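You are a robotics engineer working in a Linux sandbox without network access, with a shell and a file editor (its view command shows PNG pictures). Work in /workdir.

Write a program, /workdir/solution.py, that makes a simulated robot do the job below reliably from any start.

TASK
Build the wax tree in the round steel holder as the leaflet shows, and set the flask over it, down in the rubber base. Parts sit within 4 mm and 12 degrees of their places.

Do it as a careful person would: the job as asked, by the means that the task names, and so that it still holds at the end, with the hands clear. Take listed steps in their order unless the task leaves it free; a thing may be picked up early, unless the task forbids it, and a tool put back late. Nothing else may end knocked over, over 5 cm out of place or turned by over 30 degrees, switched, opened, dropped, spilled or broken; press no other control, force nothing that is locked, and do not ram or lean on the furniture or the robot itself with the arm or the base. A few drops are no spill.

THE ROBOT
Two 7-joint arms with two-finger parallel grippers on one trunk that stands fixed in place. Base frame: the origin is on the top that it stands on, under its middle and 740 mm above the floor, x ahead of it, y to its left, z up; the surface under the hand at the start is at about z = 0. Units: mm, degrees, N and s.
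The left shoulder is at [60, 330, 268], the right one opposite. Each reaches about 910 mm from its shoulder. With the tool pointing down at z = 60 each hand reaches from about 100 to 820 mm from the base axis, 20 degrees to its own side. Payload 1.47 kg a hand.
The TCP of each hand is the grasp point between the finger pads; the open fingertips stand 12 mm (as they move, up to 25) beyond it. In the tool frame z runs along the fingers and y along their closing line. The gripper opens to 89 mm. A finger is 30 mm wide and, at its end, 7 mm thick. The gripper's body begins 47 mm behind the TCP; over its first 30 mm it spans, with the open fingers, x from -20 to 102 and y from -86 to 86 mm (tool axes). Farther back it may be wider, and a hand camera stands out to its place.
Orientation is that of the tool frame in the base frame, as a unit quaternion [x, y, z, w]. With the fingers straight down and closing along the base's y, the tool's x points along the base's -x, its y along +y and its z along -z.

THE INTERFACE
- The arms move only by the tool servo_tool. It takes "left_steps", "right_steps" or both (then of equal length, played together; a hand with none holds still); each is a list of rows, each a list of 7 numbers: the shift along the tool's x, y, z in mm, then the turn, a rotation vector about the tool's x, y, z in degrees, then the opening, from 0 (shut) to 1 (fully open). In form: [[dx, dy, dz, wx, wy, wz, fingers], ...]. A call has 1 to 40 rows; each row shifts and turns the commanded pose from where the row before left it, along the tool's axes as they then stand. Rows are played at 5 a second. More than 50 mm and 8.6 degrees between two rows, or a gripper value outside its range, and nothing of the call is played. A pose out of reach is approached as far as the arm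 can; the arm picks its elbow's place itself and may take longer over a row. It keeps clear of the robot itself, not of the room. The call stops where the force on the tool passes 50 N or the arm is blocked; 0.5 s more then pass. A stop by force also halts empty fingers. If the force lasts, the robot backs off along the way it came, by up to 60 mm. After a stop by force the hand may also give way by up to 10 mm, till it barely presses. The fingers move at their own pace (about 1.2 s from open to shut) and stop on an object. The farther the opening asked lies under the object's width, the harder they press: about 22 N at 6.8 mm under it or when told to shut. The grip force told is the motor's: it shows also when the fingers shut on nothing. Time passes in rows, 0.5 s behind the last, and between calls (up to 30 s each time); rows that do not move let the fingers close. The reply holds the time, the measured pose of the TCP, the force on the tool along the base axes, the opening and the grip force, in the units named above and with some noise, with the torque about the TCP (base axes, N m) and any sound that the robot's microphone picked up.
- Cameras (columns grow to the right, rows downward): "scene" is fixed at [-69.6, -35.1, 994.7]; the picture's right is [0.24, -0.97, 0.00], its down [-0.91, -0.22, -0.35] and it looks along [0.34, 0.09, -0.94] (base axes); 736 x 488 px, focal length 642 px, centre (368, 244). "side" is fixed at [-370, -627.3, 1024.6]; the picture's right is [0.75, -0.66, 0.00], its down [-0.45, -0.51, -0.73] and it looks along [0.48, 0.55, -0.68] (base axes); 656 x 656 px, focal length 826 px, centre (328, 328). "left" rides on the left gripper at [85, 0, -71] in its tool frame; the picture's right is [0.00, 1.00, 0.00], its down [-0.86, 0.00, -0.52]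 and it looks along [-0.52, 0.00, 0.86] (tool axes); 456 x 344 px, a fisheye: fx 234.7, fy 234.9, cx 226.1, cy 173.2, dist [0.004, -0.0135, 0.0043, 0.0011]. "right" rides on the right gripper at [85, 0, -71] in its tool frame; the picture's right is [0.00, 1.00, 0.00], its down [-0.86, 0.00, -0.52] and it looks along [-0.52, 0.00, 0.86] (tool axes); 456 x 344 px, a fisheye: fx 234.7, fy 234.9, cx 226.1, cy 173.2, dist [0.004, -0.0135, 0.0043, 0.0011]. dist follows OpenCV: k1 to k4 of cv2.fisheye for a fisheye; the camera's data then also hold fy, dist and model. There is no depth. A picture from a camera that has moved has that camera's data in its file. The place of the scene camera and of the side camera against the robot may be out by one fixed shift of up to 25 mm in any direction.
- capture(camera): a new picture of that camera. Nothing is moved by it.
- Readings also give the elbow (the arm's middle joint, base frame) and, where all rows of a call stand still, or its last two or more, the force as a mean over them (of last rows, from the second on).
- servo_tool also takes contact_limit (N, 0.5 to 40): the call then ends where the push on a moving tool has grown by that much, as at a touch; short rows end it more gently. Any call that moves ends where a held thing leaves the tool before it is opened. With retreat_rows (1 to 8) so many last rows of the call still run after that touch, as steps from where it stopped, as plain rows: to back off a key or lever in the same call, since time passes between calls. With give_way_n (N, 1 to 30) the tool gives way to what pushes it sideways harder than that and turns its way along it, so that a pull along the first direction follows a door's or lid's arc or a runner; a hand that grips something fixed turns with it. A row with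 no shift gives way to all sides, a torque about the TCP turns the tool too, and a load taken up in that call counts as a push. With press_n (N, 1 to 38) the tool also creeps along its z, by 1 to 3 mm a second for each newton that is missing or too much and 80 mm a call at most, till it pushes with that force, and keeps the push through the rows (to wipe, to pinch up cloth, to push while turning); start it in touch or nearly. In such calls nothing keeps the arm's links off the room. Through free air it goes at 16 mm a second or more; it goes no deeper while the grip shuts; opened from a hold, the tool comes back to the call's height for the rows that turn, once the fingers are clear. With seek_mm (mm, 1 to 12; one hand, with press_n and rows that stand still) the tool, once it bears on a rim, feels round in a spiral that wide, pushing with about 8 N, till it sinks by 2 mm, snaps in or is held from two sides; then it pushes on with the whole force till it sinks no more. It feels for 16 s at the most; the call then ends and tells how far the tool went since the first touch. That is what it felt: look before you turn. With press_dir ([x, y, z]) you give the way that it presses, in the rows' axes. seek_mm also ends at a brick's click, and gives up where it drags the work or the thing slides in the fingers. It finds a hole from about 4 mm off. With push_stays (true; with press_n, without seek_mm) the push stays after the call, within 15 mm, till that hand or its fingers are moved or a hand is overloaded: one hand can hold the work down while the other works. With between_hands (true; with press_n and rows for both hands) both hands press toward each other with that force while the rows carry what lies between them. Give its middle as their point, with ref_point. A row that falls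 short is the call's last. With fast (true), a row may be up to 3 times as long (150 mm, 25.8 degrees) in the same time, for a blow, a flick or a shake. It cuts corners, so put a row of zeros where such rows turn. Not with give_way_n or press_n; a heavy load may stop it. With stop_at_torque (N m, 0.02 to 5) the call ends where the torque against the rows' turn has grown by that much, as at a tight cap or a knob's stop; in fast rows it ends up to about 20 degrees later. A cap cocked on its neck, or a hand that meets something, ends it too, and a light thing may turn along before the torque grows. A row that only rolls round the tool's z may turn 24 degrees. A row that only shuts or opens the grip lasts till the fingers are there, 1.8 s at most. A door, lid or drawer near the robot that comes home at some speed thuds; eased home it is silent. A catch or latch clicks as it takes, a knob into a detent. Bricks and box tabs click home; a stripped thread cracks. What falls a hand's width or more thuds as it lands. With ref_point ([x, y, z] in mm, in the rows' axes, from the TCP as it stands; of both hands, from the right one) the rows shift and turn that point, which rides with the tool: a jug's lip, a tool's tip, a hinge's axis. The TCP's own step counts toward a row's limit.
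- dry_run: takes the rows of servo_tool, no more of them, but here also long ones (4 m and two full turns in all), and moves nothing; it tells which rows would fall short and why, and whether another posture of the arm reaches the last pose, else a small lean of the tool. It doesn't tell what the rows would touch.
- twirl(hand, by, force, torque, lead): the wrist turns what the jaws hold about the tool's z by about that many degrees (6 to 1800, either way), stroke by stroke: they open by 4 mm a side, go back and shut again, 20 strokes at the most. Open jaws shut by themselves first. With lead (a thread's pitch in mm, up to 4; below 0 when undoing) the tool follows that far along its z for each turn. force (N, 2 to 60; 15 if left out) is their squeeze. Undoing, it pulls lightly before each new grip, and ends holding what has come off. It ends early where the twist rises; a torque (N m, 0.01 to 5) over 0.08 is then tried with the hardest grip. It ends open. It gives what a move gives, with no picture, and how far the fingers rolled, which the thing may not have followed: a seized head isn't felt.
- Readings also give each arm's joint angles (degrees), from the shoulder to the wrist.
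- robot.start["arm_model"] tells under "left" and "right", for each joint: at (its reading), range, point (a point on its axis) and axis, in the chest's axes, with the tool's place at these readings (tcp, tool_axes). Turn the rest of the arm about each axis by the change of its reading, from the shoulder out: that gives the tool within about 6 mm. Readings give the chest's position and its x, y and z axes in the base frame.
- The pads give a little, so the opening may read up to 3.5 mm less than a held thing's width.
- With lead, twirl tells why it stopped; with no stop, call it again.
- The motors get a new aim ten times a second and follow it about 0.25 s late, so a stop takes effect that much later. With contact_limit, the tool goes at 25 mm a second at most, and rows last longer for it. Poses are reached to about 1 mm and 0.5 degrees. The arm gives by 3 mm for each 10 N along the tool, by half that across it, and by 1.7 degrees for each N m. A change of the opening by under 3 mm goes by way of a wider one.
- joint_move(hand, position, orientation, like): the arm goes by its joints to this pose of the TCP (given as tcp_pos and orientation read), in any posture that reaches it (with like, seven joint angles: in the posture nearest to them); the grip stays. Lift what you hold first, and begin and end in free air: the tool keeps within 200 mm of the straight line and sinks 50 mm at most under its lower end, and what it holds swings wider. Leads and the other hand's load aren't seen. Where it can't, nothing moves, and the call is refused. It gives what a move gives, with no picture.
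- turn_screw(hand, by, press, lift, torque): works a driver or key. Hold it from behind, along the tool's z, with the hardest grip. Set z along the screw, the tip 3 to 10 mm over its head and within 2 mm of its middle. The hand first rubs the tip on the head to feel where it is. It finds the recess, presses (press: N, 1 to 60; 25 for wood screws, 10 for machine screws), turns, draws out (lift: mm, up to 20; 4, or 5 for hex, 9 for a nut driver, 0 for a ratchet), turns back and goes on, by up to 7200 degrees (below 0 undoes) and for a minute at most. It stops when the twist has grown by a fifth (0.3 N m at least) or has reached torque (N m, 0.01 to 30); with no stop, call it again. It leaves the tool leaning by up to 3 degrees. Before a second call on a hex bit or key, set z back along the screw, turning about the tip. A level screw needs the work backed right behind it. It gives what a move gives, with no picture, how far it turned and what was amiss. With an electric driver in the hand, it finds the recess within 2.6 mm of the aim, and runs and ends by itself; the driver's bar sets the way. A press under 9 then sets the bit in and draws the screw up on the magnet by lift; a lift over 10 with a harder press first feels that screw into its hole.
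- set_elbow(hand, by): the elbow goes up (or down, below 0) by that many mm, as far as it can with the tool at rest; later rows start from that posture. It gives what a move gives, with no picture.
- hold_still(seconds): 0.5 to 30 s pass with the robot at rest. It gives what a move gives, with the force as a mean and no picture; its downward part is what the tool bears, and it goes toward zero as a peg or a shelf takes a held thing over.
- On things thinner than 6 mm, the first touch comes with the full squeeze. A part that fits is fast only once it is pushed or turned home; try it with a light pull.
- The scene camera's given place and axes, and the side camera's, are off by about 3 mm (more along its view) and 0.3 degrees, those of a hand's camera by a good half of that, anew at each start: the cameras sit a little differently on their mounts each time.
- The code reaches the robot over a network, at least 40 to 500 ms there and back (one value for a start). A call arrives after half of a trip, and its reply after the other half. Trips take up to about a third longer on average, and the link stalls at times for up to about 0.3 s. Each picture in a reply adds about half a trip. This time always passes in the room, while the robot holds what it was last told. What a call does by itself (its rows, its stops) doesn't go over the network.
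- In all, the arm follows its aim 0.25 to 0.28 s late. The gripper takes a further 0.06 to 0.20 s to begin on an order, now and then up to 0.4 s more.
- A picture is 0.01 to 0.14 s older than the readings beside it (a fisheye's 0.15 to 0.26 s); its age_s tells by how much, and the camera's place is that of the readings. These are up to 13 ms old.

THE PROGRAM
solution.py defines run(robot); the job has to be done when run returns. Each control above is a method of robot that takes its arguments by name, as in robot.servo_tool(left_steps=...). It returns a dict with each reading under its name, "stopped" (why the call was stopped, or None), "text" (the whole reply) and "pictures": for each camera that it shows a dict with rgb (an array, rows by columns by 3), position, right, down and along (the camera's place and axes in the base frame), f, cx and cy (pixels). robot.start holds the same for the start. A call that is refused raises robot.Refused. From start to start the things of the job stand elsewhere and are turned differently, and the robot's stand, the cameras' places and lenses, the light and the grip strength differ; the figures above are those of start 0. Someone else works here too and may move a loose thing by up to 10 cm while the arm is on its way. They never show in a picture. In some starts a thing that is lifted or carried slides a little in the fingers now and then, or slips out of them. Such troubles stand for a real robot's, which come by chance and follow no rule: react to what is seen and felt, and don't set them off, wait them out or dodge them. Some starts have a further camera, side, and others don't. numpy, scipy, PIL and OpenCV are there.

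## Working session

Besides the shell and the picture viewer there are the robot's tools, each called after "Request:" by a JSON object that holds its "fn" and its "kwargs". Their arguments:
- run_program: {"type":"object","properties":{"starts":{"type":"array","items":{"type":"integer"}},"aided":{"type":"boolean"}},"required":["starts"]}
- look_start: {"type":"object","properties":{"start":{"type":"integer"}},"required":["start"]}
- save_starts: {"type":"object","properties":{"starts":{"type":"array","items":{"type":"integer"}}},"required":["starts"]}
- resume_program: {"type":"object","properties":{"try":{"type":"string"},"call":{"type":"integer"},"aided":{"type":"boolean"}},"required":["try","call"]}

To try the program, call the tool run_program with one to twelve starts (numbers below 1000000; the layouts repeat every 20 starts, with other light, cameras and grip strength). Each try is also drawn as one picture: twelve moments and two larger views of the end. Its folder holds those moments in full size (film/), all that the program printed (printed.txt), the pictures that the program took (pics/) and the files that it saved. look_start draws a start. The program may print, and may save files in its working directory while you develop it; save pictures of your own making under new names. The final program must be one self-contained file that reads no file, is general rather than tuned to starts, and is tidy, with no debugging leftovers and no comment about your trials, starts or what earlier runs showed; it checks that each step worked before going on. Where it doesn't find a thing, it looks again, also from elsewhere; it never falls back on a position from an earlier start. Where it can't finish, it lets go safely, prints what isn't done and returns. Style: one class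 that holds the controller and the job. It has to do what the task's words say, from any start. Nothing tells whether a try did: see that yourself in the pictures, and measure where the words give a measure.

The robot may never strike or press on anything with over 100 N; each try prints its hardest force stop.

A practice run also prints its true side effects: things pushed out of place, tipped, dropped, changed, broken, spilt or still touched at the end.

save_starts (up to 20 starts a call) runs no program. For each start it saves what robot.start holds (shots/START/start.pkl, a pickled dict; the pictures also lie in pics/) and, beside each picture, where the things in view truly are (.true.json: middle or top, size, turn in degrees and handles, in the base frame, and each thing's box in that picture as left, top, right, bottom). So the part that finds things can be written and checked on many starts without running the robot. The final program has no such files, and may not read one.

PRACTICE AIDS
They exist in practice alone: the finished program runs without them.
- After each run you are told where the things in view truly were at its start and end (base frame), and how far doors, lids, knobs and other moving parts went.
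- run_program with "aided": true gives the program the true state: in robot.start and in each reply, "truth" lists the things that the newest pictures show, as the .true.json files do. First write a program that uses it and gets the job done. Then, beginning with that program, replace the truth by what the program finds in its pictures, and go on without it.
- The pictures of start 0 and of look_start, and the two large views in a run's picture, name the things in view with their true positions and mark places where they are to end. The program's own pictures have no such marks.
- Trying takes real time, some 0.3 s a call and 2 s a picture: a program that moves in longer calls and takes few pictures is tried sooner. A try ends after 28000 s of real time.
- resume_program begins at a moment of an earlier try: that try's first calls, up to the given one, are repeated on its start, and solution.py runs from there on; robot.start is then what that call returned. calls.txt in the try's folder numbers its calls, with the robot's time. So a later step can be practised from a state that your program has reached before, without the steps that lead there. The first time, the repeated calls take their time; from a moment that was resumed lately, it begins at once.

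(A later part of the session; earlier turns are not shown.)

```bash
cd /workdir && cat src/7_plan.py src/8_handle.py
```

```text
    # ------------------------------------------------------------ choosing grips

    def place_of(self, seat):
        """Where a part's foot belongs, on its support as that now stands."""
        way = seat.yaw + self.bearing(seat.on) if seat.radius else 0
        return self.tree[seat.on].T[:3, 3] + rz(way) @ [seat.radius, 0, seat.height]

    def yaw_error(self, seat, T):
        return 0 if seat.yaw is None else wrap(heading(T[:, 0]) - seat.yaw, SHAPES[seat.kind].period)

    def seat_goals(self, seat):
        """The poses in which a part may go into its seat. The heart can be turned afterwards."""
        step = {"runner": 72, "flask": 18, "long trunk": 18}.get(seat.kind, 180 if seat.radius else 30)
        poses = [pose(rz((seat.yaw or 0) + yaw), self.place_of(seat)) for yaw in range(0, 360, step)]
        return [new_goal(T, 90 * (abs(self.yaw_error(seat, T)) > 1), EXACT if seat.radius else FAIR,
                         seat.depth, seat.push, seat, 140 if seat.kind == "flask" else 55) for T in poses]

    def rack_goals(self, thing):
        """Poses well down in the free holes of the rack, where a ring can be gripped anew from above."""
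        room, goals = self.room_without(thing), []
        room = cKDTree(room[room[:, 2] > 15.5, :2])
        for hole in self.holes if thing.kind in RINGS else ():
            free = room.query(hole[:2])[0]
            cost = 0.15 * norm(hole - [330, 100, 0]) + 4 * max(0, 28 - free) + max(0, 150 - norm(hole))
            if free > 17:
                goals += [new_goal(pose(rz(yaw), hole - 5.2 * Z), cost, FAIR, 5.2, 5)
                          for yaw in range(0, 360, 30)]
        return goals

    def table_goals(self, thing):
        """Poses just over free spots of the mat, from where the thing is easily taken up again."""
        model, room = SHAPES[thing.kind], self.room_without(thing)
        spots = np.stack(np.meshgrid(np.arange(190.0, 500, 15), np.arange(-300.0, 420, 15), [0]), -1)
        spots = spots.reshape(-1, 3)
        free = cKDTree(room[:, :2]).query(spots[:, :2])[0] - model.size
        cost = 0.2 * norm(spots - [330, 30, 0], axis=1) + 3 * np.maximum(0, 45 - free)
        cost[(free < 15) | (norm(spots - self.holder, axis=1) < 85 + model.size)] = np.inf
        leans = [0] * (thing.kind not in RINGS)
        leans += [LYING[thing.kind], -LYING[thing.kind]] if thing.kind in LYING else []
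        goals, known = [], {}
        for _ in range(5):
            k = cost.argmin()
            for lean, yaw in itertools.product(leans, range(0, 360, 30) if cost[k] < np.inf else ()):
                T = self.resting(thing.kind, rz(yaw) @ rx(lean), spots[k])
                extra = self.righting_cost(thing.kind, T, room, known) if lean else 0
                extra += 200 * any(alike(T, A, 30, 25) for A in self.awkward)
                goals.append(new_goal(shifted(T, 3 * Z), cost[k] + extra))
            cost[norm(spots - spots[k], axis=1) < 90] = np.inf
        return goals

    def righting_cost(self, kind, T, room, known):
        """How hard it is to grip a lying part so that it can be set upright."""
        holds = [grasp for grasp in HOLDS[kind] if grasp.grade == FAIR and grasp.cost == 30
                 and grasp.grip[2, 2] < 0 and T[2, :3] @ grasp.grip[2, :3] < 0]
        ways = [self.access(hand, T @ inv(grasp.grip), grasp.opening, room, 55, known)
                for grasp in holds for hand in HANDS]
        return min((way.cost for way in ways if way), default=500)

    def goal_sets(self, part, seat):
        """Where a part may go, the most useful places first."""
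        if part.kind == seat.kind:
            yield self.seat_goals(seat)
        yield self.rack_goals(part)
        yield self.table_goals(part)

    @staticmethod
    def way_out(T):
        """The steepest direction along the pads."""
        way = Z - T[:3, 1] * T[2, 1]
        return way / norm(way)

    def tightness(self, T, opening, room, rise):
        """What the lack of room costs when the hand comes down to T; infinite where it would touch."""
        boxes, way = hand_boxes(opening), self.way_out(T)
        spare = np.where(np.arange(len(boxes)) < 4, 0, 2.5)
        if (self.hand_gaps(T, boxes, room) <= spare).any():
            return np.inf
        gap = min((self.hand_gaps(shifted(T, up * way), boxes, room) - spare).min()
                  for up in (3, *range(15, rise, 20)))
        gap = min(gap, self.hand_gaps(shifted(T, rise * way), hand_boxes(LOOKING), room).min() - 4)
        return 12 * max(0, 3.5 - gap) ** 2 if gap > 0.3 else np.inf

    def access(self, hand, T, opening, room, rise, known):
        """The postures at and above a tool pose, with their cost; `known` keeps earlier answers."""
        key = (opening, rise, (T.round(2) + 0).tobytes())
        if key not in known:
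            known[key] = self.tightness(T, opening, room, rise)
        if (hand, key) not in known:
            known[hand, key] = None
            found = zip(*self.postures(hand, T)) if known[key] < np.inf else ()
            for q, cost in itertools.islice(found, 0, 20, 4):
                above = self.posture_near(hand, shifted(T, rise * self.way_out(T)), q)
                gap = 0 if above is None else self.arm_gaps(hand, above, PARKED)[0]
                if gap > 0:
                    cost += 2 * max(0, 20 - gap) + sum(30 * alike(F, T, 30, 181) + 100 * alike(F, T, 12, 15)
                                                       for by, F in self.failed if by == hand)
                    known[hand, key] = SimpleNamespace(at=q, above=above, rise=rise, cost=cost + known[key] + 80 * (rise < 55))
                    break
        return known[hand, key]

    def best_goal(self, hand, grasp, grip, goals, known):
        """The cheapest goal for a part that is held so, as (cost, goal, access), or None.

        At a socket the camera should be over the runner.
        """
        best = None
        for goal in sorted(goals, key=lambda goal: goal.cost):
            T = goal.T @ inv(grip)
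            cost = goal.cost + 150 * (T[:3, 0] @ goal.outward > 0)
            if T[2, 2] < -0.35 and grasp.grade >= goal.grade and (best is None or cost + 50 < best[0]):
                way = self.access(hand, T, grasp.opening, self.room, goal.rise, known)
                if way and (best is None or cost + way.cost < best[0]):
                    best = cost + way.cost, goal, way
        return best

    def plan(self, thing, goals):
        """The cheapest hand and hold that bring a thing to one of the goals, or None."""
        best, lowest, room, tried, known = None, np.inf, self.room_without(thing), {}, {}
        least = min(goal.cost for goal in goals) + 35
        for grasp, hand in itertools.product(sorted(HOLDS[thing.kind], key=lambda grasp: grasp.cost), HANDS):
            T = thing.T @ inv(grasp.grip)
            if T[2, 2] > -0.35 or abs(T[2, 1]) > 0.6 or grasp.cost + 35 + least > lowest or all(
                    grasp.grade < goal.grade or goal.T[2, :3] @ grasp.grip[2, :3] > -0.35 for goal in goals):
                continue
            way = self.access(hand, T, grasp.opening, room, 55, tried)
            if not way and grasp.grade == ROUGH:
                way = self.access(hand, T, grasp.opening, room, 35, tried)
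            if way and grasp.cost + way.cost + least < lowest:
                placing = self.best_goal(hand, grasp, grasp.grip, goals, known)
                if placing and grasp.cost + way.cost + placing[0] < lowest:
                    lowest = grasp.cost + way.cost + placing[0]
                    best = SimpleNamespace(thing=thing, hand=hand, hold=grasp, way=way, goal=placing[1], cost=lowest)
        return best

    def plan_turn(self, part, goal):
        """The cheapest hand and hold that turn a part in its seat without a change of posture, or None."""
        room, known, moves = self.room_without(part), {}, []
        for grasp, hand in itertools.product(HOLDS[part.kind], HANDS):
            start, end = part.T @ inv(grasp.grip), goal @ inv(grasp.grip)
            way = start[2, 2] < -0.99 and self.access(hand, start, grasp.opening, room, 55, known)
            if way:
                roll = wrap(heading(part.T[:, 0]) - heading(goal[:, 0])) * MIRROR[hand][1, 1]
                q = self.posture_near(hand, end, way.at + roll * np.eye(7)[6])
                if q is not None and abs(q[6]) < 165:
                    cost = way.cost + 40 * self.is_parked(hand) + 0.3 * abs(q[6])
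                    moves.append(SimpleNamespace(thing=part, hand=hand, hold=grasp, way=way, cost=cost))
        return min(moves, key=lambda move: move.cost, default=None)

    # ------------------------------------------------------------ handling

    def check_reach(self, hand, T):
        """Asks the robot whether it would follow a straight move."""
        reply = self.robot.dry_run(**{hand + "_steps": self.rows(hand, self.aim[hand], T, 10)})
        if "fall short" in reply["text"]:
            self.failed.append((hand, T))
            raise Setback(f"the {hand} arm cannot reach down there")

    def rise(self, hand, by=55):
        T = self.aim[hand]
        self.slide(hand, shifted(T, by * self.way_out(T)), step=10)

    def close_on(self, move):
        """Comes down on a thing from above it, and grips it."""
        hand, thing, grasp = move.hand, move.thing, move.hold
        T = thing.T @ inv(grasp.grip)
        way = self.way_out(T)
        if self.tightness(T, grasp.opening, self.room_without(thing), move.way.rise) == np.inf:
            raise Setback(f"there is no room to grip the {thing.kind}")
        self.check_reach(hand, T)
        self.set_jaws(hand, grasp.opening, still=0)
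        touched = self.steer(hand, shifted(T, 20 * way), grasp.contact) or self.slide(
            hand, shifted(self.aim[hand], (T[2, 3] - self.tool(hand)[2, 3]) * way), step=3, contact_limit=3)
        if self.tool(hand)[2, 3] - T[2, 3] < 2:
            if touched:
                self.rise(hand, 0.5)
            self.set_jaws(hand, 0)
            if abs(self.opening(hand) - grasp.width) < 2:
                off = inv(self.tool(hand)) @ thing.T - grasp.grip
                return shifted(grasp.grip, off[:3, 3] * [1, 0, 1])
        self.failed.append((hand, T))
        thing.views = []
        self.withdraw(hand, grasp, move.way.rise)
        raise Setback(f"the {thing.kind} was not gripped")

    def hover(self, move):
        """Brings the empty hand over a thing, and looks."""
        if self.jaws[move.hand] != LOOKING:
            self.set_jaws(move.hand, LOOKING, still=0)
        self.travel(move.hand, move.way.above, [move.way.at])
        return self.look(move.hand)

    def withdraw(self, hand, grasp, by=55):
        self.set_jaws(hand, grasp.opening)
        self.rise(hand, by)
        self.set_jaws(hand, LOOKING, still=0)

    def pick(self, move):
        hand, thing = move.hand, move.thing
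        before, view = thing.T, self.hover(move)
        self.take_stock([view], middle_of(thing), 130)
        if not self.sightings(thing, [view]):
            self.failed.append((hand, thing.T @ inv(move.hold.grip)))
            raise Setback(f"the {thing.kind} is hidden from the hand")
        if all(thing is not t for t in self.things) or not alike(before, thing.T, 8, 15) or (
                thing.leans and not thing.views):
            raise Setback(f"the {thing.kind} has moved")
        load = new_thing(thing.kind, self.close_on(move))
        load.hold, load.width, load.setbacks = move.hold, self.opening(hand), 0
        load.unsure = move.goal.depth > 0 and move.hold.slack != BY_SHAFT and thing.kind != "flask"
        self.load[hand] = load
        self.awkward += [thing.T] * (move.goal.depth == 0)
        self.forget(thing)
        self.survey_room()
        self.rise(hand, move.way.rise)
        self.check_held(hand)

    def holds(self, hand):
        return self.opening(hand) > max(0.4 * self.load[hand].width, 1)

    def check_held(self, hand):
        if not self.holds(hand):
            raise Setback(f"the {self.load[hand].kind} slipped out")

    def foot(self, hand):
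        return (self.tool(hand) @ self.load[hand].T)[:3, 3]

    def let_go(self, hand):
        load = self.load[hand]
        thing = new_thing(load.kind, self.tool(hand) @ load.T)
        self.load[hand] = None
        self.things.append(thing)
        self.withdraw(hand, load.hold)
        return thing

    def deliver(self, hand, seat):
        """Takes the held part to its seat or, where that cannot be, to the rack or a free spot."""
        load = self.load[hand]
        hopeful = seat and load.setbacks < 5
        if hopeful and load.unsure:
            self.show(hand)
        for goals in self.goal_sets(load, seat) if hopeful else [self.table_goals(load)]:
            best = self.best_goal(hand, load.hold, load.T, goals, {})
            if best:
                _, goal, way = best
                self.travel(hand, way.above, [way.at])
                self.check_held(hand)
                return self.insert(hand, goal) if goal.depth else self.set_down(hand, goal)
        raise Setback(f"there is no place for the {load.kind}")

    def set_down(self, hand, goal):
        T = shifted(goal.T @ inv(self.load[hand].T), -6 * Z)
        self.check_reach(hand, T)
        if not self.slide(hand, shifted(T, 16 * Z), step=10, contact_limit=3):
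            self.slide(hand, T, step=2, contact_limit=2.5)
        self.check_held(hand)
        self.leave_loose(hand, goal)

    def leave_loose(self, hand, goal):
        thing = self.let_go(hand)
        thing.T = self.resting(thing.kind, goal.T[:3, :3], middle_of(thing))
        self.take_stock([self.look(hand)], middle_of(thing), 60)

    def insert(self, hand, goal):
        """Puts the held part into a hole of the rack or into its seat, and lets go."""
        load, seat, view = self.load[hand], goal.seat, self.look(hand)
        self.check_grip(hand, view)
        if not seat:
            goal.T = shifted(goal.T, self.rack_shift(goal.T[:3, 3], view))
        elif load.kind not in ROUND:
            self.refit(seat.on, view)
            goal.T = pose(goal.T[:3, :3], self.place_of(seat))
        self.check_reach(hand, goal.T @ inv(load.T))
        if not (self.socket_in(hand, goal) if seat and seat.radius else self.press_in(hand, goal)):
            load.unsure = load.kind not in ROUND
            self.holes = [hole for hole in self.holes if norm((hole - goal.T[:3, 3])[:2]) > 5]
            self.rise(hand, goal.rise)
            raise Setback(f"the {load.kind} did not go in")
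        if not seat:
            return self.leave_loose(hand, goal)
        self.tree[seat.name] = part = self.let_go(hand)
        part.fixed, part.T = True, pose(rz(heading(part.T[:, 0])), self.place_of(seat))
        self.inspect(hand, seat)

    def press_in(self, hand, goal):
        """Feels for the mouth of a firm hole and pushes the part home; tells whether it got there."""
        load = self.load[hand]
        T, foot = goal.T @ inv(load.T), load.T[:3, 3]
        for probe in PROBES:
            self.steer(hand, shifted(T, probe + (goal.depth + 2.5) * Z), foot)
            left = self.foot(hand)[2] - goal.T[2, 3]
            for k, force in enumerate(np.minimum((3, 5, 8, 25, 25), goal.push)):
                self.slide(hand, shifted(self.aim[hand], -(left + 0.5 + 0.3 * force) * Z),
                           step=0.2 * force, contact_limit=float(force))
                self.check_held(hand)
                left = self.foot(hand)[2] - goal.T[2, 3]
                if left < 1 or (left > goal.depth - 0.7 and (k > 0 or not goal.seat)):
                    break
            if left < 2 or left > goal.depth + 3:
                return left < 2
            self.slide(hand, shifted(self.aim[hand], (goal.depth + 2.5 - left) * Z), step=3)
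        return False

    def socket_in(self, hand, goal):
        """Lowers a ring into its socket, and turns the runner to its bearing with it.

        The runner is too light to be felt: a stem that lands on the rim tips it instead. On the
        outer rim that brings the hole under the stem, so the aim is a little outside the middle.
        """
        load, seat = self.load[hand], goal.seat
        T, foot, runner = goal.T @ inv(load.T), load.T[:3, 3], self.tree[seat.on]
        for outside in (0.7, 1.5, 0):
            if self.steer(hand, shifted(T, outside * goal.outward + (seat.depth + 1.5) * Z), foot):
                return False
            self.slide(hand, shifted(self.aim[hand], (goal.T[2, 3] + 3 - self.foot(hand)[2]) * Z), step=1)
            if self.lean_of(seat.on, self.look(hand)) < 4.5:
                break
            self.slide(hand, shifted(self.aim[hand], (seat.depth - 1) * Z), step=1)
        else:
            return False
        self.follow(seat.on, pose(rz(heading(runner.T[:, 0]) - self.bearing(seat.on)), runner.T[:3, 3]))
        self.slide(hand, shifted(self.aim[hand], self.place_of(seat) + 0.5 * Z - self.foot(hand)), step=1)
        self.check_held(hand)
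        return True

    def bearing(self, name):
        """How far a runner is turned from where the leaflet shows it."""
        return wrap(heading(self.tree[name].T[:, 0]) - 180, 72)

    def inspect(self, hand, seat):
        """Checks that the part stands in its seat, after the hand has left it."""
        view = self.look(hand)
        self.refit(seat.on if seat.radius else seat.name, view)
        if not self.confirm(seat, [view]):
            raise Setback(f"the {seat.name} is not in its place")

    def is_askew(self, seat):
        off = abs(self.yaw_error(seat, self.tree[seat.name].T))
        if seat.radius:
            return off > 6 or (seat.name.endswith("5") and abs(self.bearing(seat.on)) > 2.5)
        return off > (10 if seat.kind == "runner" else 5)

    def square_up(self, seat):
        """Turns a part in its seat; a ring takes its runner along to the right bearing."""
        part = self.tree[seat.name]
        support = self.tree[seat.on]
        R = rz(heading(part.T[:, 0]) - self.yaw_error(seat, part.T))
        place = support.T[:3, 3] + rz(seat.yaw) @ [seat.radius, 0, seat.height]
        move = self.plan_turn(part, pose(R, place))
        if move is None:
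            raise Setback(f"the {seat.name} cannot be turned")
        hand = move.hand
        self.refit(seat.on if seat.radius else seat.name, self.hover(move))
        grip = self.close_on(move)
        self.slide(hand, shifted(pose(R, place) @ inv(grip), 0.3 * Z), step=2, contact_limit=8)
        turned = self.tool(hand) @ grip
        self.withdraw(hand, move.hold)
        if seat.radius:
            self.follow(seat.on, pose(rz(heading(support.T[:, 0]) - self.bearing(seat.on)), support.T[:3, 3]))
        part.T = pose(rz(heading(turned[:, 0])), self.place_of(seat))
        self.inspect(hand, seat)
```

```bash
cd /workdir && cat src/9_job.py; cat mk.py; cat lg.py; cat sub.py; cat job.py; ls
```

```text
    # ------------------------------------------------------------ the job

    def loose(self, kind=None):
        return [t for t in self.things if not t.fixed and t.kind != "rack" and kind in (None, t.kind)]

    def strays(self, seat):
        """What lies in the holder or close against it, and has to go before the base comes."""
        return [t for t in self.loose() if seat.kind == "base" and t.kind not in ROUND
                and norm((skin_of(t) - self.holder)[:, :2], axis=1).min() < (72 if t.T[2, 2] < 0.7 else 62)]

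    def choose(self, parts, seat):
        """The move that brings one of the parts furthest towards the seat, or None."""
        parts = sorted(parts, key=lambda part: norm(middle_of(part) - self.holder))
        for sets in itertools.zip_longest(*(self.goal_sets(part, seat) for part in parts), fillvalue=[]):
            moves = []
            for part, goals in zip(parts, sets):
                if goals and not any(move.cost < 170 for move in moves):
                    moves += filter(None, [self.plan(part, goals)])
            if moves:
                return min(moves, key=lambda move: move.cost)
        return None

    def fetch(self, seat):
        """Picks up a part for the seat, or one that first has to be put elsewhere."""
        strays = self.strays(seat)
        parts = strays or self.loose(seat.kind)
        if not parts:
            self.search()
            if not self.loose(seat.kind):
                raise Setback(f"no {seat.kind} is to be seen")
            return
        for part in parts:
            if part.leans and not part.views:
                self.examine(part)
                return
        if not self.holes and seat.radius:
            self.find_holes()
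        move = self.choose(parts, seat)
        if move is None:
            self.examine(parts[self.random.integers(len(parts))])
            raise Setback(f"there is no way to grip the {parts[0].kind}")
        self.pick(move)

    def advance(self, seat):
        """Takes the next step towards filling a seat; tells whether it is filled."""
        holding = [hand for hand in HANDS if self.load[hand]]
        if holding:
            self.deliver(holding[0], seat)
        elif seat.name not in self.tree:
            self.fetch(seat)
        elif self.is_askew(seat):
            self.square_up(seat)
        else:
            return True
        return False

    def recover(self):
        """After a setback: notes what has slipped out, and looks for it."""
        self.readings = self.robot.hold_still(seconds=0.5)
        for hand, load in self.load.items():
            if load and self.holds(hand):
                load.setbacks += 1
            elif load:
                self.lost[load.kind] = apply(self.tool(hand), middle_of(load)) * [1, 1, 0]
                self.load[hand] = None
                self.rise(hand, np.clip(SHAPES[load.kind].height + 70 - self.tool(hand)[2, 3], 40, 100))
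                self.search()

    def fill(self, seat):
        trouble = "it would not stay in place"
        for _ in range(32):
            try:
                if self.advance(seat):
                    return
            except Setback as setback:
                trouble = setback
                self.recover()
        raise Setback(trouble)

    def review(self, stage):
        """Checks the top parts of a stage from several sides; tells whether all are as they should be."""
        seats = [seat for seat in stage if seat.radius or seat.kind in ("heart", "flask")]
        views = self.look_round(self.place_of(seats[0]) * Z + self.holder + 20 * Z, 3, 170 + 90 * (len(seats) < 2))
        if not views:
            return True
        self.refit(seats[0].on if seats[0].radius else seats[0].name, *views)
        for seat in seats:
            if self.confirm(seat, views) and seat.yaw is not None:
                part = self.tree[seat.name]
                T = best_fit(part.kind, [part.T], views, ROCKING)
                part.T = pose(rz(heading(T[:, 0])), part.T[:3, 3])
        return all(seat.name in self.tree and not self.is_askew(seat) for seat in seats)

    def build(self, stage):
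        for checked in (False, False, True):
            for seat in stage:
                self.fill(seat)
            if checked or self.review(stage):
                return

    def empty(self, hand):
        """Puts down what the hand still holds: on a free spot, or else where it is."""
        for _ in range(3):
            with contextlib.suppress(Setback):
                if self.load[hand]:
                    self.deliver(hand, None)
        if self.load[hand]:
            self.slide(hand, shifted(self.aim[hand], -self.foot(hand)[2] * Z), step=10, contact_limit=2)
            self.let_go(hand)

    def work(self):
        try:
            self.survey()
            for stage in STAGES:
                self.build(stage)
        except Setback as setback:
            print(f"Stopped: {setback}. Not done:", ", ".join(s.name for s in SEATS if s.name not in self.tree))
        for hand in HANDS:
            self.empty(hand)
        for hand in HANDS:
            with contextlib.suppress(Setback):
                self.park(hand)


def run(robot):
    WaxTreeJob(robot).work()
import sys,glob,base64,os
a=sys.argv[1:]
s=''.join(open(f).read() for f in sorted(glob.glob('/workdir/src/*.py')))
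if a[:1]!=['final']:
    s+=open('/workdir/dev_head.py').read()
    for x in a:
        if x.endswith('.pkl'): s+='STATE=(%d,%r)\n'%(int(x[-8:-4]),base64.b64encode(open(x,'rb').read()))
        elif x.isdigit(): s+='UNTIL=%s\n'%x
        elif x.endswith('.py'): s+=open(x).read()
open('/workdir/solution.py','w').write(s);compile(s,'solution.py','exec');print(len(s.split('\n')),'lines')
import sys,re
# lg.py RUN [pattern] [lo hi]: summary of a run's log
run=sys.argv[1];pat=sys.argv[2] if len(sys.argv)>2 and sys.argv[2] else r"^==|SETBACK|CRASH|Error|END|SEARCH|EXAMINE|TURN|-lost|\+new|!dry|missing \['|REVIEW.*False|stopped"
lo,hi=(int(sys.argv[3]),int(sys.argv[4])) if len(sys.argv)>4 else (0,99999)
h='';prev=None;n=0;cur=0
for l in open('/workdir/runs/%s/log.txt'%run):
    m=re.search(r'#(\d+)',l)
    if m: cur=int(m[1])
    if not lo<=cur<=hi or not re.search(pat,l): continue
    l=re.sub(r'stopped \([a-z]* hand\): ','',l.rstrip());l=re.sub(r'; the commanded.*','',l);l=re.sub(r'  +',' ',l)
    if l.startswith('=='): h+=' '+l[3:].split(' #')[0].replace(' ','');continue
    if h: print('=='+h);h=''
    k=re.sub(r'#\d+','',l)
    if k==prev: n+=1;continue
    if n: print('   (x%d)'%(n+1))
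    n=0;prev=k;print(l[:220])
if n: print('   (x%d)'%(n+1))
if h: print('=='+h)
def sub(p,a,b):
    s=open('/workdir/src/'+p).read();assert s.count(a)==1,(p,s.count(a),a);open('/workdir/src/'+p,'w').write(s.replace(a,b))
import glob,pickle,sys,time as _t
exec(open('/workdir/data.py').read())
exec(''.join(open(f).read() for f in sorted(glob.glob('/workdir/src/[4-9]_*.py'))))
def job(st):
    if isinstance(st,str): st=pickle.load(open(st,'rb'))
    if not isinstance(st,dict): st=vars(st)
    j=WaxTreeJob.__new__(WaxTreeJob);j.lost={};j.awkward=[];vars(j).update(st);j.random=np.random.default_rng(0);j.trail={h:[] for h in HANDS};j.furnish(j.holder);return j
base.py
cam.py
crops.py
data.py
dev_head.py
ed.py
ex.py
ex30.py
ex31.py
ex32.py
ex33.py
exlib.py
fit0.py
g1.py
g2.py
g3.py
g4.py
job.py
kin0.py
lg.py
mk.py
ov.py
pics
q1.pkl
q2.pkl
q3.pkl
runs
shots
show11.sh
solution.py
src
src_c4
src_c5
src_c6
src_c7
start0
sub.py
t1.py
t10.py
t11.py
t12.py
t13.py
t14.py
t15.py
t16.py
t17.py
t18.py
t19.py
t2.py
t20.py
t21.py
t22.py
t23.py
t24.py
t25.py
t26.py
t27.py
t28.py
t29.py
t3.py
t30.py
t31.py
t32.py
t33.py
t34.py
t35.py
t36.py
t37.py
t38.py
t39.py
t4.py
t40.py
t41.py
t42.py
t43.py
t44.py
t45.py
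t46.py
t47.py
t48.py
t49.py
t5.py
t50.py
t51.py
t6.py
t7.py
t8.py
t9.py
t_cov.py
t_kin.py
tr.py
tt.py
v
views.py
```

```bash
cd /workdir && cp -r src src_c8 && cat dev_head.py && cat t39.py && cat t44.py && cat t28.py && cat t31.py && cat t48.py && cat data.py && ls runs runs/023
```

```text
import pickle,builtins,traceback,base64,time as _time,copy as _copy
np.set_printoptions(precision=1,suppress=True,linewidth=220)
_log=open('log.txt','w')
def log(*a): builtins.print(*a,file=_log,flush=True)
class Tap:
    """development only: logs every call and keeps the pictures with the truth"""
    def __init__(s,r): s._r=r;s.Refused=r.Refused;s.start=r.start;s.n=0;s.t=0;s.truth=None;s.extra=None
    def __getattr__(s,name):
        def call(**kw):
            try: o=getattr(s._r,name)(**kw)
            except s.Refused as e: log('   !REFUSED',name,str(e)[:18],kw.get('hand',''),np.round(kw.get('position',0)),np.round(kw.get('like',0),1));raise
            s.n+=1;s.t=o.get('time_s',s.t)
            if name=='capture':
                t=o.get('truth');s.truth=t['things'] if isinstance(t,dict) else t
                pickle.dump(dict(o,truth=s.truth,extra=s.extra() if s.extra else None),open('cap%04d.pkl'%s.n,'wb'))
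                log('   #%d capture'%s.n,kw['camera'])
            elif name=='dry_run':
                if 'short' in o['text']: log('   !dry',o['text'][:300])
            elif name!='hold_still':
                h=kw.get('hand') or ('left' if 'left_steps' in kw else 'right')
                snd=[l for l in o['text'].split('\n') if 'sound' in l or 'heard' in l or 'short' in l]
                st=o['stopped'] or '';st='TOUCH' if 'as much as was asked' in st else st[:160]
                log('   #%d %.0fs %s %s'%(s.n,s.t,name[:5],h[0]),np.array(o[h+'_tcp_pos']),'F',np.array(o[h+'_wrist_force']),'w',o[h+'_gripper_width'],(str(np.array(o[h+'_joint angles']).round().astype(int))+(' !DEV like %s'%np.array(kw['like']).round().astype(int) if abs(np.array(kw['like'])-o[h+'_joint angles']).max()>15 else '')) if name[0]=='j' else 'L%s'%kw.get('contact_limit',''),st,snd or '')
            return o
        return call
def _bare(t):
    return None if t is None else SimpleNamespace(**{**vars(t),'views':[]})
def _state(j):
    th=[_bare(t) for t in j.things];ix={id(t):k for k,t in enumerate(j.things)}
    return dict(things=th,tree={n:th[ix[id(t)]] for n,t in j.tree.items() if id(t) in ix},load={h:_bare(l) for h,l in j.load.items()},aim=j.aim,jaws=j.jaws,mount=j.mount,holder=j.holder,holes=j.holes,trail={h:t[-4:] for h,t in j.trail.items()},failed=j.failed,lost=j.lost,awkward=j.awkward,readings={k:v for k,v in j.readings.items() if k not in('pictures','truth')})
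def _d(t): return '%s%s y%.0f t%.0f s%.2f%s'%(t.kind,middle_of(t).round(1),heading(t.T[:,0]),angle(t.T[:3,2],Z),t.score,'L'*t.leans)
def _hook(name,before=None,after=None):
    f=getattr(WaxTreeJob,name)
    def g(j,*a,**k):
        c=before(j,*a) if before else None
        r=f(j,*a,**k)
        if after: after(j,r,c,*a)
        return r
    setattr(WaxTreeJob,name,g)
_adv=WaxTreeJob.advance
def _advance(j,seat):
    pickle.dump(_state(j),open('state%04d.pkl'%j.robot.n,'wb'))
    try: return _adv(j,seat)
    except Setback as e: log('SETBACK #%d'%j.robot.n,seat.name,e);raise
WaxTreeJob.advance=_advance
_hook('fill',lambda j,s:(s.name not in j.tree) and log('== %s #%d %.0fs'%(s.name,j.robot.n,j.robot.t)))
_hook('survey',None,lambda j,r,c:log('SURVEY missing',j.missing(),'\n  '+'\n  '.join(_d(t) for t in j.things)))
_hook('calibrate',lambda j,v:dict(j.mount),lambda j,r,c,v:log('CALIB',r,[(h,(inv(c[h])@j.mount[h])[:3,3].round(2),turn_vector((inv(c[h])@j.mount[h])[:3,:3]).round(2)) for h in HANDS],j.holder))
_hook('pick',lambda j,m:log('PICK #%d'%j.robot.n,m.hand,_d(m.thing),'tilt %.0f cost %.0f'%(angle((m.thing.T@inv(m.hold.grip))[:3,2],-Z),m.way.cost),'hold',m.hold.cost,'seat' if m.goal.seat else 'rack' if m.goal.depth else 'aside'),lambda j,r,c,m:log(' got w %.1f (%.1f)'%(j.load[m.hand].width,m.hold.width),_d(m.thing)))
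def _g(j,r,c,h,v):
    l=j.load[h];log(' GAUGE #%d'%j.robot.n,len(v),l.kind,'agree %.2f'%agreement(v,new_thing(l.kind,r)),'dfoot',(r-l.T)[:3,3].round(1),'drot',turn_vector(r[:3,:3]@l.T[:3,:3].T).round(1))
_hook('gauge',None,_g)
_hook('check_grip',None,lambda j,r,c,h,v:log(' slid %.2f'%j.slid))
_hook('lean_of',None,lambda j,r,c,n,v:log(' LEAN #%d %.1f'%(j.robot.n,r)))
_hook('find_holes',None,lambda j,r,c:log('HOLES',*[apply(inv(j.all_of('rack')[0].T),h)[:2].round(1) for h in j.holes]))
_hook('refit',lambda j,n,*v:j.tree[n].T,lambda j,r,c,n,*v:log(' REFIT #%d'%j.robot.n,n,(j.tree[n].T-c)[:2,3].round(1),'yaw %.1f -> %.1f'%(heading(c[:,0]),heading(j.tree[n].T[:,0])),'agree %.2f'%agreement([j.unhidden(u,j.tree[n],j.tree.values()) for u in v],j.tree[n])))
def _i(j,h,g): j._goal=g;log(' INSERT #%d'%j.robot.n,g.seat.name if g.seat else 'rack',h,'yaw %.0f'%heading(g.T[:,0]),'lean %.0f'%angle(j.tool(h)[:3,2],-Z))
_hook('insert',_i)
_hook('set_down',lambda j,h,g:setattr(j,'_goal',g))
_hook('let_go',lambda j,h:log(' LETGO foot',j.foot(h),'off',(j.foot(h)-j._goal.T[:3,3]).round(1) if hasattr(j,'_goal') else ''))
_hook('square_up',lambda j,s:log(' TURN #%d'%j.robot.n,s.name,'%.1f'%j.yaw_error(s,j.tree[s.name].T)))
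_hook('search',lambda j,*p:j.missing() and log('SEARCH #%d'%j.robot.n,j.missing(),*p),lambda j,r,c,*p:j.missing() and log(' still missing',j.missing()))
_hook('examine',lambda j,t:log('EXAMINE #%d'%j.robot.n,_d(t)),lambda j,r,c,t:log('  ->',[_d(u) for u in j.things if norm(middle_of(u)-middle_of(t))<30]))
_hook('rack_shift',None,lambda j,r,c,*a:log(' RACKSHIFT',r))
_hook('confirm',lambda j,s,V:log(' CONFIRM #%d'%j.robot.n,s.name,['%.2f'%likeness(v,s.kind,j.tree[s.name].T,4)[0] for v in V]))
_hook('review',None,lambda j,r,c,st:log('REVIEW #%d'%j.robot.n,r,[(s.name,round(j.yaw_error(s,j.tree[s.name].T))) for s in st if s.name in j.tree and s.yaw is not None]))
def _ts(j,r,c,*a):
    now={id(t) for t in j.things};was={id(t) for t in c}
    if len(was)>2:
        for t in c:
            if id(t) not in now: log(' -lost #%d'%j.robot.n,_d(t))
        for t in j.things:
            if id(t) not in was: log(' +new #%d'%j.robot.n,_d(t))
_hook('take_stock',lambda j,*a:list(j.things),_ts)
STATE=None;UNTIL=None
def run(robot):
    r=Tap(robot)
    if STATE:
        n,st=STATE;st=pickle.loads(base64.b64decode(st));r.n=n
        r.start=dict(st['readings'],pictures={h:dict(right=X,down=Y,along=Z,position=0*X) for h in HANDS})
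    j=WaxTreeJob(r);r.extra=lambda:_state(j)
    if STATE:
        vars(j).update(st);j.furnish(j.holder);j.survey=lambda:None
    if UNTIL:
        global STAGES
        full=[len(g) for g in STAGES];STAGES=[g for g in ([x for x in g if any(x is y for y in SEATS[:UNTIL])] for g in STAGES) if g]
        rv=j.review;j.review=lambda st:len(st)!=full[[g[0] is st[0] for g in STAGES].index(True)] or rv(st)
    try: j.work()
    except Exception: log('CRASH',traceback.format_exc());builtins.print('CRASH')
    log('END %.0fs #%d'%(r.t,r.n),'cpu %.0f'%_time.process_time())
exec(open('/workdir/job.py').read())
def why(j,h,q):
    C=forward(h,q)[1];arm=(LINK>0)&(LINK<6)
    room=j.tall.query(C[:,arm],distance_upper_bound=120)[0];room=np.minimum(room,C[:,arm,2]-45)-RADIUS[arm]
    i,k=np.nonzero((LINK-LINK[:,None]>2)&(LINK[:,None]<4))
    it=norm(C[:,i]-C[:,k],axis=2)-RADIUS[i]-RADIUS[k]-(LINK[k]==6)*np.where(i<4,30,7)
    D=forward(OTHER[h],PARKED)[1][0];ap=norm(C[:,5:,None]-D,axis=3)-RADIUS[5:,None]-RADIUS-30
    g=j.arm_gaps(h,q,PARKED);b=g.argmax()
    return 'gap %.0f room %.0f(%d) self %.0f(%d,%d) apart %.0f%s'%(g[b],room[b].min()-8,room[b].argmin()+5,it[b].min(),i[it[b].argmin()],k[it[b].argmin()],ap[b].min(),np.unravel_index(ap[b].argmin(),ap[b].shape)),q[b].round()
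def report(j,th):
  room=j.room_without(th);out=[]
  for g in HOLDS[th.kind]:
    T=th.T@inv(g.grip)
    if T[2,2]>-.35 or abs(T[2,1])>.6: continue
    ti=j.tightness(T,g.opening,room,55)
    if ti==np.inf: continue
    for h in HANDS:
        q=inverse(h,T)
        if len(q): out.append((j.arm_gaps(h,q,PARKED).max(),h,g.cost,'tilt %.0f lean to %.0f cam %.0f tight %.0f'%(angle(T[:3,2],-Z),heading(-T[:3,2]),heading(T[:3,0]),ti),*why(j,h,q)))
  out.sort(key=lambda o:-o[0])
  for o in out[:12]: print(*o[1:])
if __name__=='__main__':
  j=job(sys.argv[1]);th=min(j.things,key=lambda t:norm(middle_of(t)[:2]-[float(sys.argv[2]),float(sys.argv[3])]));report(j,th)
exec(open('/workdir/job.py').read())
def why(j,h,q):
    C=forward(h,q)[1][0]
    i,k=np.nonzero((LINK - LINK[:, None] > 2) & (LINK[:, None] < 4))
    g=norm(C[i]-C[k],axis=1)-RADIUS[i]-RADIUS[k]-6*(LINK[i]>0)*(LINK[k]==6)
    o=np.argsort(g)[:3]
    return [(int(i[a]),int(k[a]),round(g[a])) for a in o]
for run,n in (('023_start3',557),('023_start13',428),('023_start17',385),('023_start17',389),('023_start19',332)):
    j=job('runs/%s/state%04d.pkl'%(run,n))
    seat=[s for s in SEATS if s.name not in j.tree][0]
    t=_t.time();m=j.choose(j.loose(seat.kind),seat)
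    h,w=m.hand,m.way
    print(run,h,round(m.cost),m.hold.cost,middle_of(m.thing).round(),'%.1fs'%(_t.time()-t))
    for q in (w.above,w.at): print('   ',q.round(),forward(h,q)[0][0][:3,3].round(),j.arm_gaps(h,q,PARKED).round(),why(j,h,q))
import sys,glob,pickle,numpy as np
run=sys.argv[1];lo=int(sys.argv[2]);hi=int(sys.argv[3]);last={}
for f in sorted(glob.glob('/workdir/runs/%s/cap*.pkl'%run)):
    n=int(f[-8:-4])
    if not lo<=n<=hi: continue
    o=pickle.load(open(f,'rb'));out=[]
    for t in o['truth'] or []:
        if sys.argv[4] in t['name']:
            s='(%d,%d,%d)y%d t%d'%(*t['centre'],t['yaw'],t['tilt'])
            if s not in last: out.append(s)
            last[s]=1
    if out: print(n,' '.join(out))
exec(open('/workdir/data.py').read())
run=sys.argv[1];ims=[]
for n in map(int,sys.argv[2:]):
    v=cap(run,n);im=np.clip((v.rgb[...,::-1]/255.)**.7*255,0,255).astype(np.uint8);ims.append(label(np.ascontiguousarray(im),str(n)))
sheet(ims,min(3,len(ims)))
exec(open('/workdir/job.py').read())
# t48.py RUN mm caps...: crops round the holder with the tree's outlines
run=sys.argv[1];ims=[]
for n in map(int,sys.argv[3:]):
    v=cap(run,n);s=v.state;it=[(t.kind,t.T) for k,t in s.tree.items() if k!='holder'];h=v.hand
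    if s.load[h]: it.append((s.load[h].kind,v.tool[h]@s.load[h].T))
    top=max(T[2,3] for k,T in it)
    ims.append(label(drawn(v,it,440,float(sys.argv[2]),s.holder+[0,0,min(top,60)]),str(n)))
sheet(ims,min(3,len(ims)))
import glob,pickle,sys,time as _t
exec(''.join(open(f).read() for f in sorted(glob.glob('/workdir/src/[123]_*.py'))))
np.set_printoptions(precision=2,suppress=True,linewidth=200)
CAM=pose(ry(-31.3)@rz(90),[85,0,-71])
KIND={'rubber sprue base':'base','short wax trunk':'short trunk','long wax trunk':'long trunk','wax runner':'runner','green signet pattern':'signet','blue band pattern':'band','purple heart pattern':'heart'}
def folder(s): return glob.glob('/workdir/runs/00[89]_start%d'%s)[0]
def load_views(s):
    V=[];TT=[]
    for f in sorted(glob.glob(folder(s)+'/cap*.pkl')):
        o=pickle.load(open(f,'rb'))
        for t in o['truth'] or []:
            if not any(u['name']==t['name'] and np.linalg.norm(np.subtract(u['centre'],t['centre']))<3 for u in TT): TT.append(t)
        for h,p in o['pictures'].items():
            if h in HANDS:
                v=make_view(p,h,given_camera(p),[]);e=o.get('extra');v.tool=pose(Rotation.from_quat(e[h+'_orientation']).as_matrix(),e[h+'_tcp_pos']) if e else v.camera@inv(CAM);v.camera=v.tool@CAM if e else v.camera;v.screens=[(v.tool,hand_boxes(89)[:9])];v.rgb=p['rgb'];V.append(v)
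    return V,TT
def true_pose(t):
    k=KIND[t['name']];c=np.array(t['centre'],float);y=t['yaw'];S=SHAPES[k]
    R=rz(y-90) if k=='runner' else rz(y)
    if k=='signet': R=R@rx(t['tilt'])
    P=S.points@R.T;lo,hi=P.min(0),P.max(0)
    if k=='runner':
        P=S.points@rz(-90).T;return k,pose(R,c-rz(y)@((P.min(0)+P.max(0))/2))
    return k,pose(R,c-R@((S.points.min(0)+S.points.max(0))/2))
def crop(v,P,mm=30,out=260,img=None):
    P=np.array(P,float);e=v.camera[:3,3];w=P-e;d=norm(w);w/=d
    r=v.camera[:3,0];r=r-w*(r@w);r/=norm(r);dn=np.cross(w,r)
    g=(np.arange(out)-out/2+.5)*2*mm/out
    uv=project(v,P+g[None,:,None]*r+g[:,None,None]*dn).astype(np.float32)
    im=cv2.remap(v.rgb[...,::-1].copy() if img is None else img,uv[...,0],uv[...,1],cv2.INTER_CUBIC)
    im=np.clip((im/255.)**.75*255,0,255).astype(np.uint8)
    def pr(Q):
        Q=np.asarray(Q,float)-e;s=d/(Q@w);return np.stack([(Q@r)*s,(Q@dn)*s],-1)*out/2/mm+out/2-.5
    return np.ascontiguousarray(im),pr
def drawn(v,items,out=260,mm=None,at=None):
    S=SHAPES[items[0][0]];im,pr=crop(v,apply(items[0][1],S.middle) if at is None else at,mm or S.size*1.15,out)
    for k,T in items:
        P=outline(v,SHAPES[k],T)[0]
        for u in pr(apply(T,P)): cv2.circle(im,tuple(int(a) for a in np.round(u)),1,(0,255,255),-1)
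    return im
def sheet(ims,n=6,name='/workdir/v/l.png'):
    ims=list(ims)
    while len(ims)%n: ims.append(ims[0]*0)
    cv2.imwrite(name,np.vstack([np.hstack(ims[i:i+n]) for i in range(0,len(ims),n)]))
def label(im,t): cv2.putText(im,t,(3,13),0,.45,(255,255,255),1,cv2.LINE_AA);return im
exec(open('/workdir/src/2b_holds.py').read())
def cap(run,n):
    o=pickle.load(open('/workdir/runs/%s/cap%04d.pkl'%(run,n),'rb'));e=o['extra'];r=e['readings'];(h,p),=o['pictures'].items()
    tool={k:pose(Rotation.from_quat(r[k+'_orientation']).as_matrix(),r[k+'_tcp_pos']) for k in HANDS}
    v=make_view(p,h,tool[h]@e['mount'][h],[(tool[k],hand_boxes(r[k+'_gripper_width'])[:9 if k==h else None]) for k in HANDS]);v.rgb=p['rgb'];v.tool=tool;v.state=SimpleNamespace(**e);v.truth=o['truth'];v.n=n
    return v
runs:
002_start0
003_start0
004_start0
005_start0
006_start0
007_start0
008_start0
008_start1
008_start10
008_start11
008_start2
008_start3
008_start4
008_start5
008_start6
008_start7
008_start8
008_start9
009_start12
009_start13
009_start14
009_start15
009_start16
009_start17
009_start18
009_start19
010_start0
010_start7
010_start9
011_start0
011_start1
011_start14
011_start17
012_start0
013_start0
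014_start0
014_start1
014_start14
015_start14
016_start1
016_start14
016_start7
017_start1
017_start14
018_start14
019_start0
019_start10
019_start11
019_start12
019_start2
019_start3
019_start4
019_start5
019_start6
019_start7
019_start8
019_start9
020_start0
021_start0
022_start0
023_start11
023_start12
023_start13
023_start15
023_start16
023_start17
023_start18
023_start19
023_start3
023_start4
023_start5
024_start17
025_start18ls: cannot access 'runs/023': No such file or directory
```

```bash
cd /workdir && for s in 4 5 11 16; do echo "--- $s"; python lg.py 023_start$s; done
```

```text
--- 4
== rubberbase
EXAMINE #77 signet[ 210.6 -114.1 11.2] y112 t95 s0.94L
 +new #86 signet[ 210.5 -114.1 10.4] y111 t95 s0.94L
== shorttrunk lowerrunner signet1
SETBACK #218 signet 1 the signet was not gripped
 -lost #225 signet[370.2 133.1 4.2] y33 t85 s0.60
 +new #225 signet[378.9 83.6 4.2] y32 t85 s0.96
SETBACK #225 signet 1 the signet has moved
SETBACK #259 signet 1 the signet did not go in
SETBACK #268 signet 1 there is no free way for the left arm
SETBACK #336 signet 1 the signet has slid in the fingers
== signet2 signet3 signet4 signet5 longtrunk upperrunner band1 band2 band3 band4 band5 heart flask
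END 1708s #1033 cpu 377
--- 5
== rubberbase
EXAMINE #76 signet[311. -58.3 8.6] y91 t103 s0.95L
 +new #85 signet[311. -58.2 7.3] y84 t97 s0.86L
SETBACK #99 rubber base the signet was not gripped
 -lost #103 signet[232.7 -44.6 8.2] y-29 t85 s0.60
 +new #103 signet[224.2 -76.3 8.2] y-31 t85 s0.95
SETBACK #103 rubber base the signet has moved
SETBACK #168 rubber base the signet did not go in
== shorttrunk
 #246 410s joint l [147.9 218. 115.7] F [-0.5 -0.5 -0.1] w 49.8 [ 62 -31 32 167 -12 76 -27] !DEV like [ 82 -27 46 165 -6 72 -25] the arm was blocked (upper arm on something outside)
SETBACK #246 short trunk the left arm was stopped on its way
== lowerrunner signet1
SETBACK #315 signet 1 the signet has slid in the fingers
== signet2 signet3 signet4 signet5
EXAMINE #579 signet[75.2 21.4 4.2] y-174 t85 s0.88
SETBACK #584 signet 5 there is no way to grip the signet
SEARCH #585 ['signet']
 +new #596 signet[74.6 20.4 4.2] y175 t85 s0.93
EXAMINE #596 signet[74.6 20.4 4.2] y175 t85 s0.93
SETBACK #602 signet 5 there is no way to grip the signet
SEARCH #603 ['signet']
 +new #615 signet[74.7 20.3 4.2] y175 t85 s0.88
EXAMINE #615 signet[74.7 20.3 4.2] y175 t85 s0.88
SETBACK #620 signet 5 there is no way to grip the signet
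SEARCH #621 ['signet']
 +new #633 signet[74.8 20.1 4.2] y176 t85 s0.92
EXAMINE #633 signet[74.8 20.1 4.2] y176 t85 s0.92
 +new #639 signet[73.7 20.7 4.2] y174 t85 s0.97
SETBACK #639 signet 5 there is no way to grip the signet
EXAMINE #640 signet[73.7 20.7 4.2] y174 t85 s0.97
SETBACK #640 signet 5 there is no way to grip the signet
SEARCH #641 ['signet']
 +new #651 signet[74.7 20.3 4.2] y176 t85 s0.91
EXAMINE #651 signet[74.7 20.3 4.2] y176 t85 s0.91
SETBACK #655 signet 5 there is no way to grip the signet
SEARCH #656 ['signet']
 +new #667 signet[74.5 20.4 4.2] y175 t85 s0.93
EXAMINE #667 signet[74.5 20.4 4.2] y175 t85 s0.93
SETBACK #673 signet 5 there is no way to grip the signet
SEARCH #674 ['signet']
 +new #686 signet[75.1 20.1 4.2] y176 t85 s0.91
EXAMINE #686 signet[75.1 20.1 4.2] y176 t85 s0.91
SETBACK #691 signet 5 there is no way to grip the signet
SEARCH #692 ['signet']
 +new #703 signet[74.4 20.4 4.2] y177 t85 s0.91
EXAMINE #703 signet[74.4 20.4 4.2] y177 t85 s0.91
 +new #718 signet[74.2 21.3 4.2] y-178 t85 s0.68
SETBACK #718 signet 5 there is no way to grip the signet
== longtrunk upperrunner band1 band2 band3 band4 band5 heart flask
END 2043s #1128 cpu 397
--- 11
== rubberbase shorttrunk lowerrunner signet1 signet2 signet3
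SETBACK #318 signet 3 the signet was not gripped
 -lost #325 signet[ 143.7 -157. 4.2] y110 t85 s0.60
 +new #325 signet[ 192.2 -133. 4.2] y109 t85 s0.90
SETBACK #325 signet 3 the signet has moved
== signet4 signet5 longtrunk upperrunner band1 band2 band3 band4 band5 heart flask
END 1370s #890 cpu 218
--- 16
SEARCH #39 ['flask']
 +new #61 flask[372.1 242.5 65. ] y-3 t0 s0.80
EXAMINE #61 flask[372.1 242.5 65. ] y-3 t0 s0.80
 +new #70 flask[366.8 241.1 65. ] y4 t0 s0.81
== rubberbase
EXAMINE #109 signet[290.7 20.9 2. ] y-163 t111 s0.77L
 +new #118 signet[290.6 21.3 4.2] y-162 t85 s0.89
SETBACK #122 rubber base the signet has moved
SETBACK #127 rubber base there is no room to grip the signet
SETBACK #143 rubber base the signet was not gripped
EXAMINE #144 signet[291.3 20.8 8.5] y-159 t66 s0.80L
 +new #154 signet[280.1 20.7 5.4] y-135 t88 s0.91L
== shorttrunk
SETBACK #260 short trunk the short trunk is not in its place
SEARCH #261 ['short trunk']
 +new #273 short trunk[277.2 -78.3 22.5] y-8 t0 s0.85
EXAMINE #273 short trunk[277.2 -78.3 22.5] y-8 t0 s0.85
 +new #284 short trunk[275. -79.4 19.5] y115 t55 s0.92L
== lowerrunner signet1 signet2 signet3 signet4
SETBACK #685 signet 4 the signet has slid in the fingers
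== signet5
   (x2)
SETBACK #800 signet 5 the signet did not go in
== longtrunk upperrunner band1
 #949 1540s joint l [252.1 54. 110.3] F [ 0.5 -0.2 0.2] w 0.1 [ 54 -14 1 153 0 41 -125] !DEV like [ 0 -12 2 100 33 100 -15] the held thing left the tool
SETBACK #949 band 1 the left arm was stopped on its way
SEARCH #951 ['band']
 +new #961 band[241.7 55.7 32.8] y1 t0 s0.93
SETBACK #992 band 1 the band 1 is not in its place
== band2 band3 band4 band5
SEARCH #1122 ['band']
 +new #1130 band[386.5 24.5 4.4] y98 t90 s0.95
 TURN #1261 band 5 3.6
== heart
SETBACK #1296 heart the heart has slid in the fingers
== flask
   (x2)
END 2216s #1406 cpu 454
```

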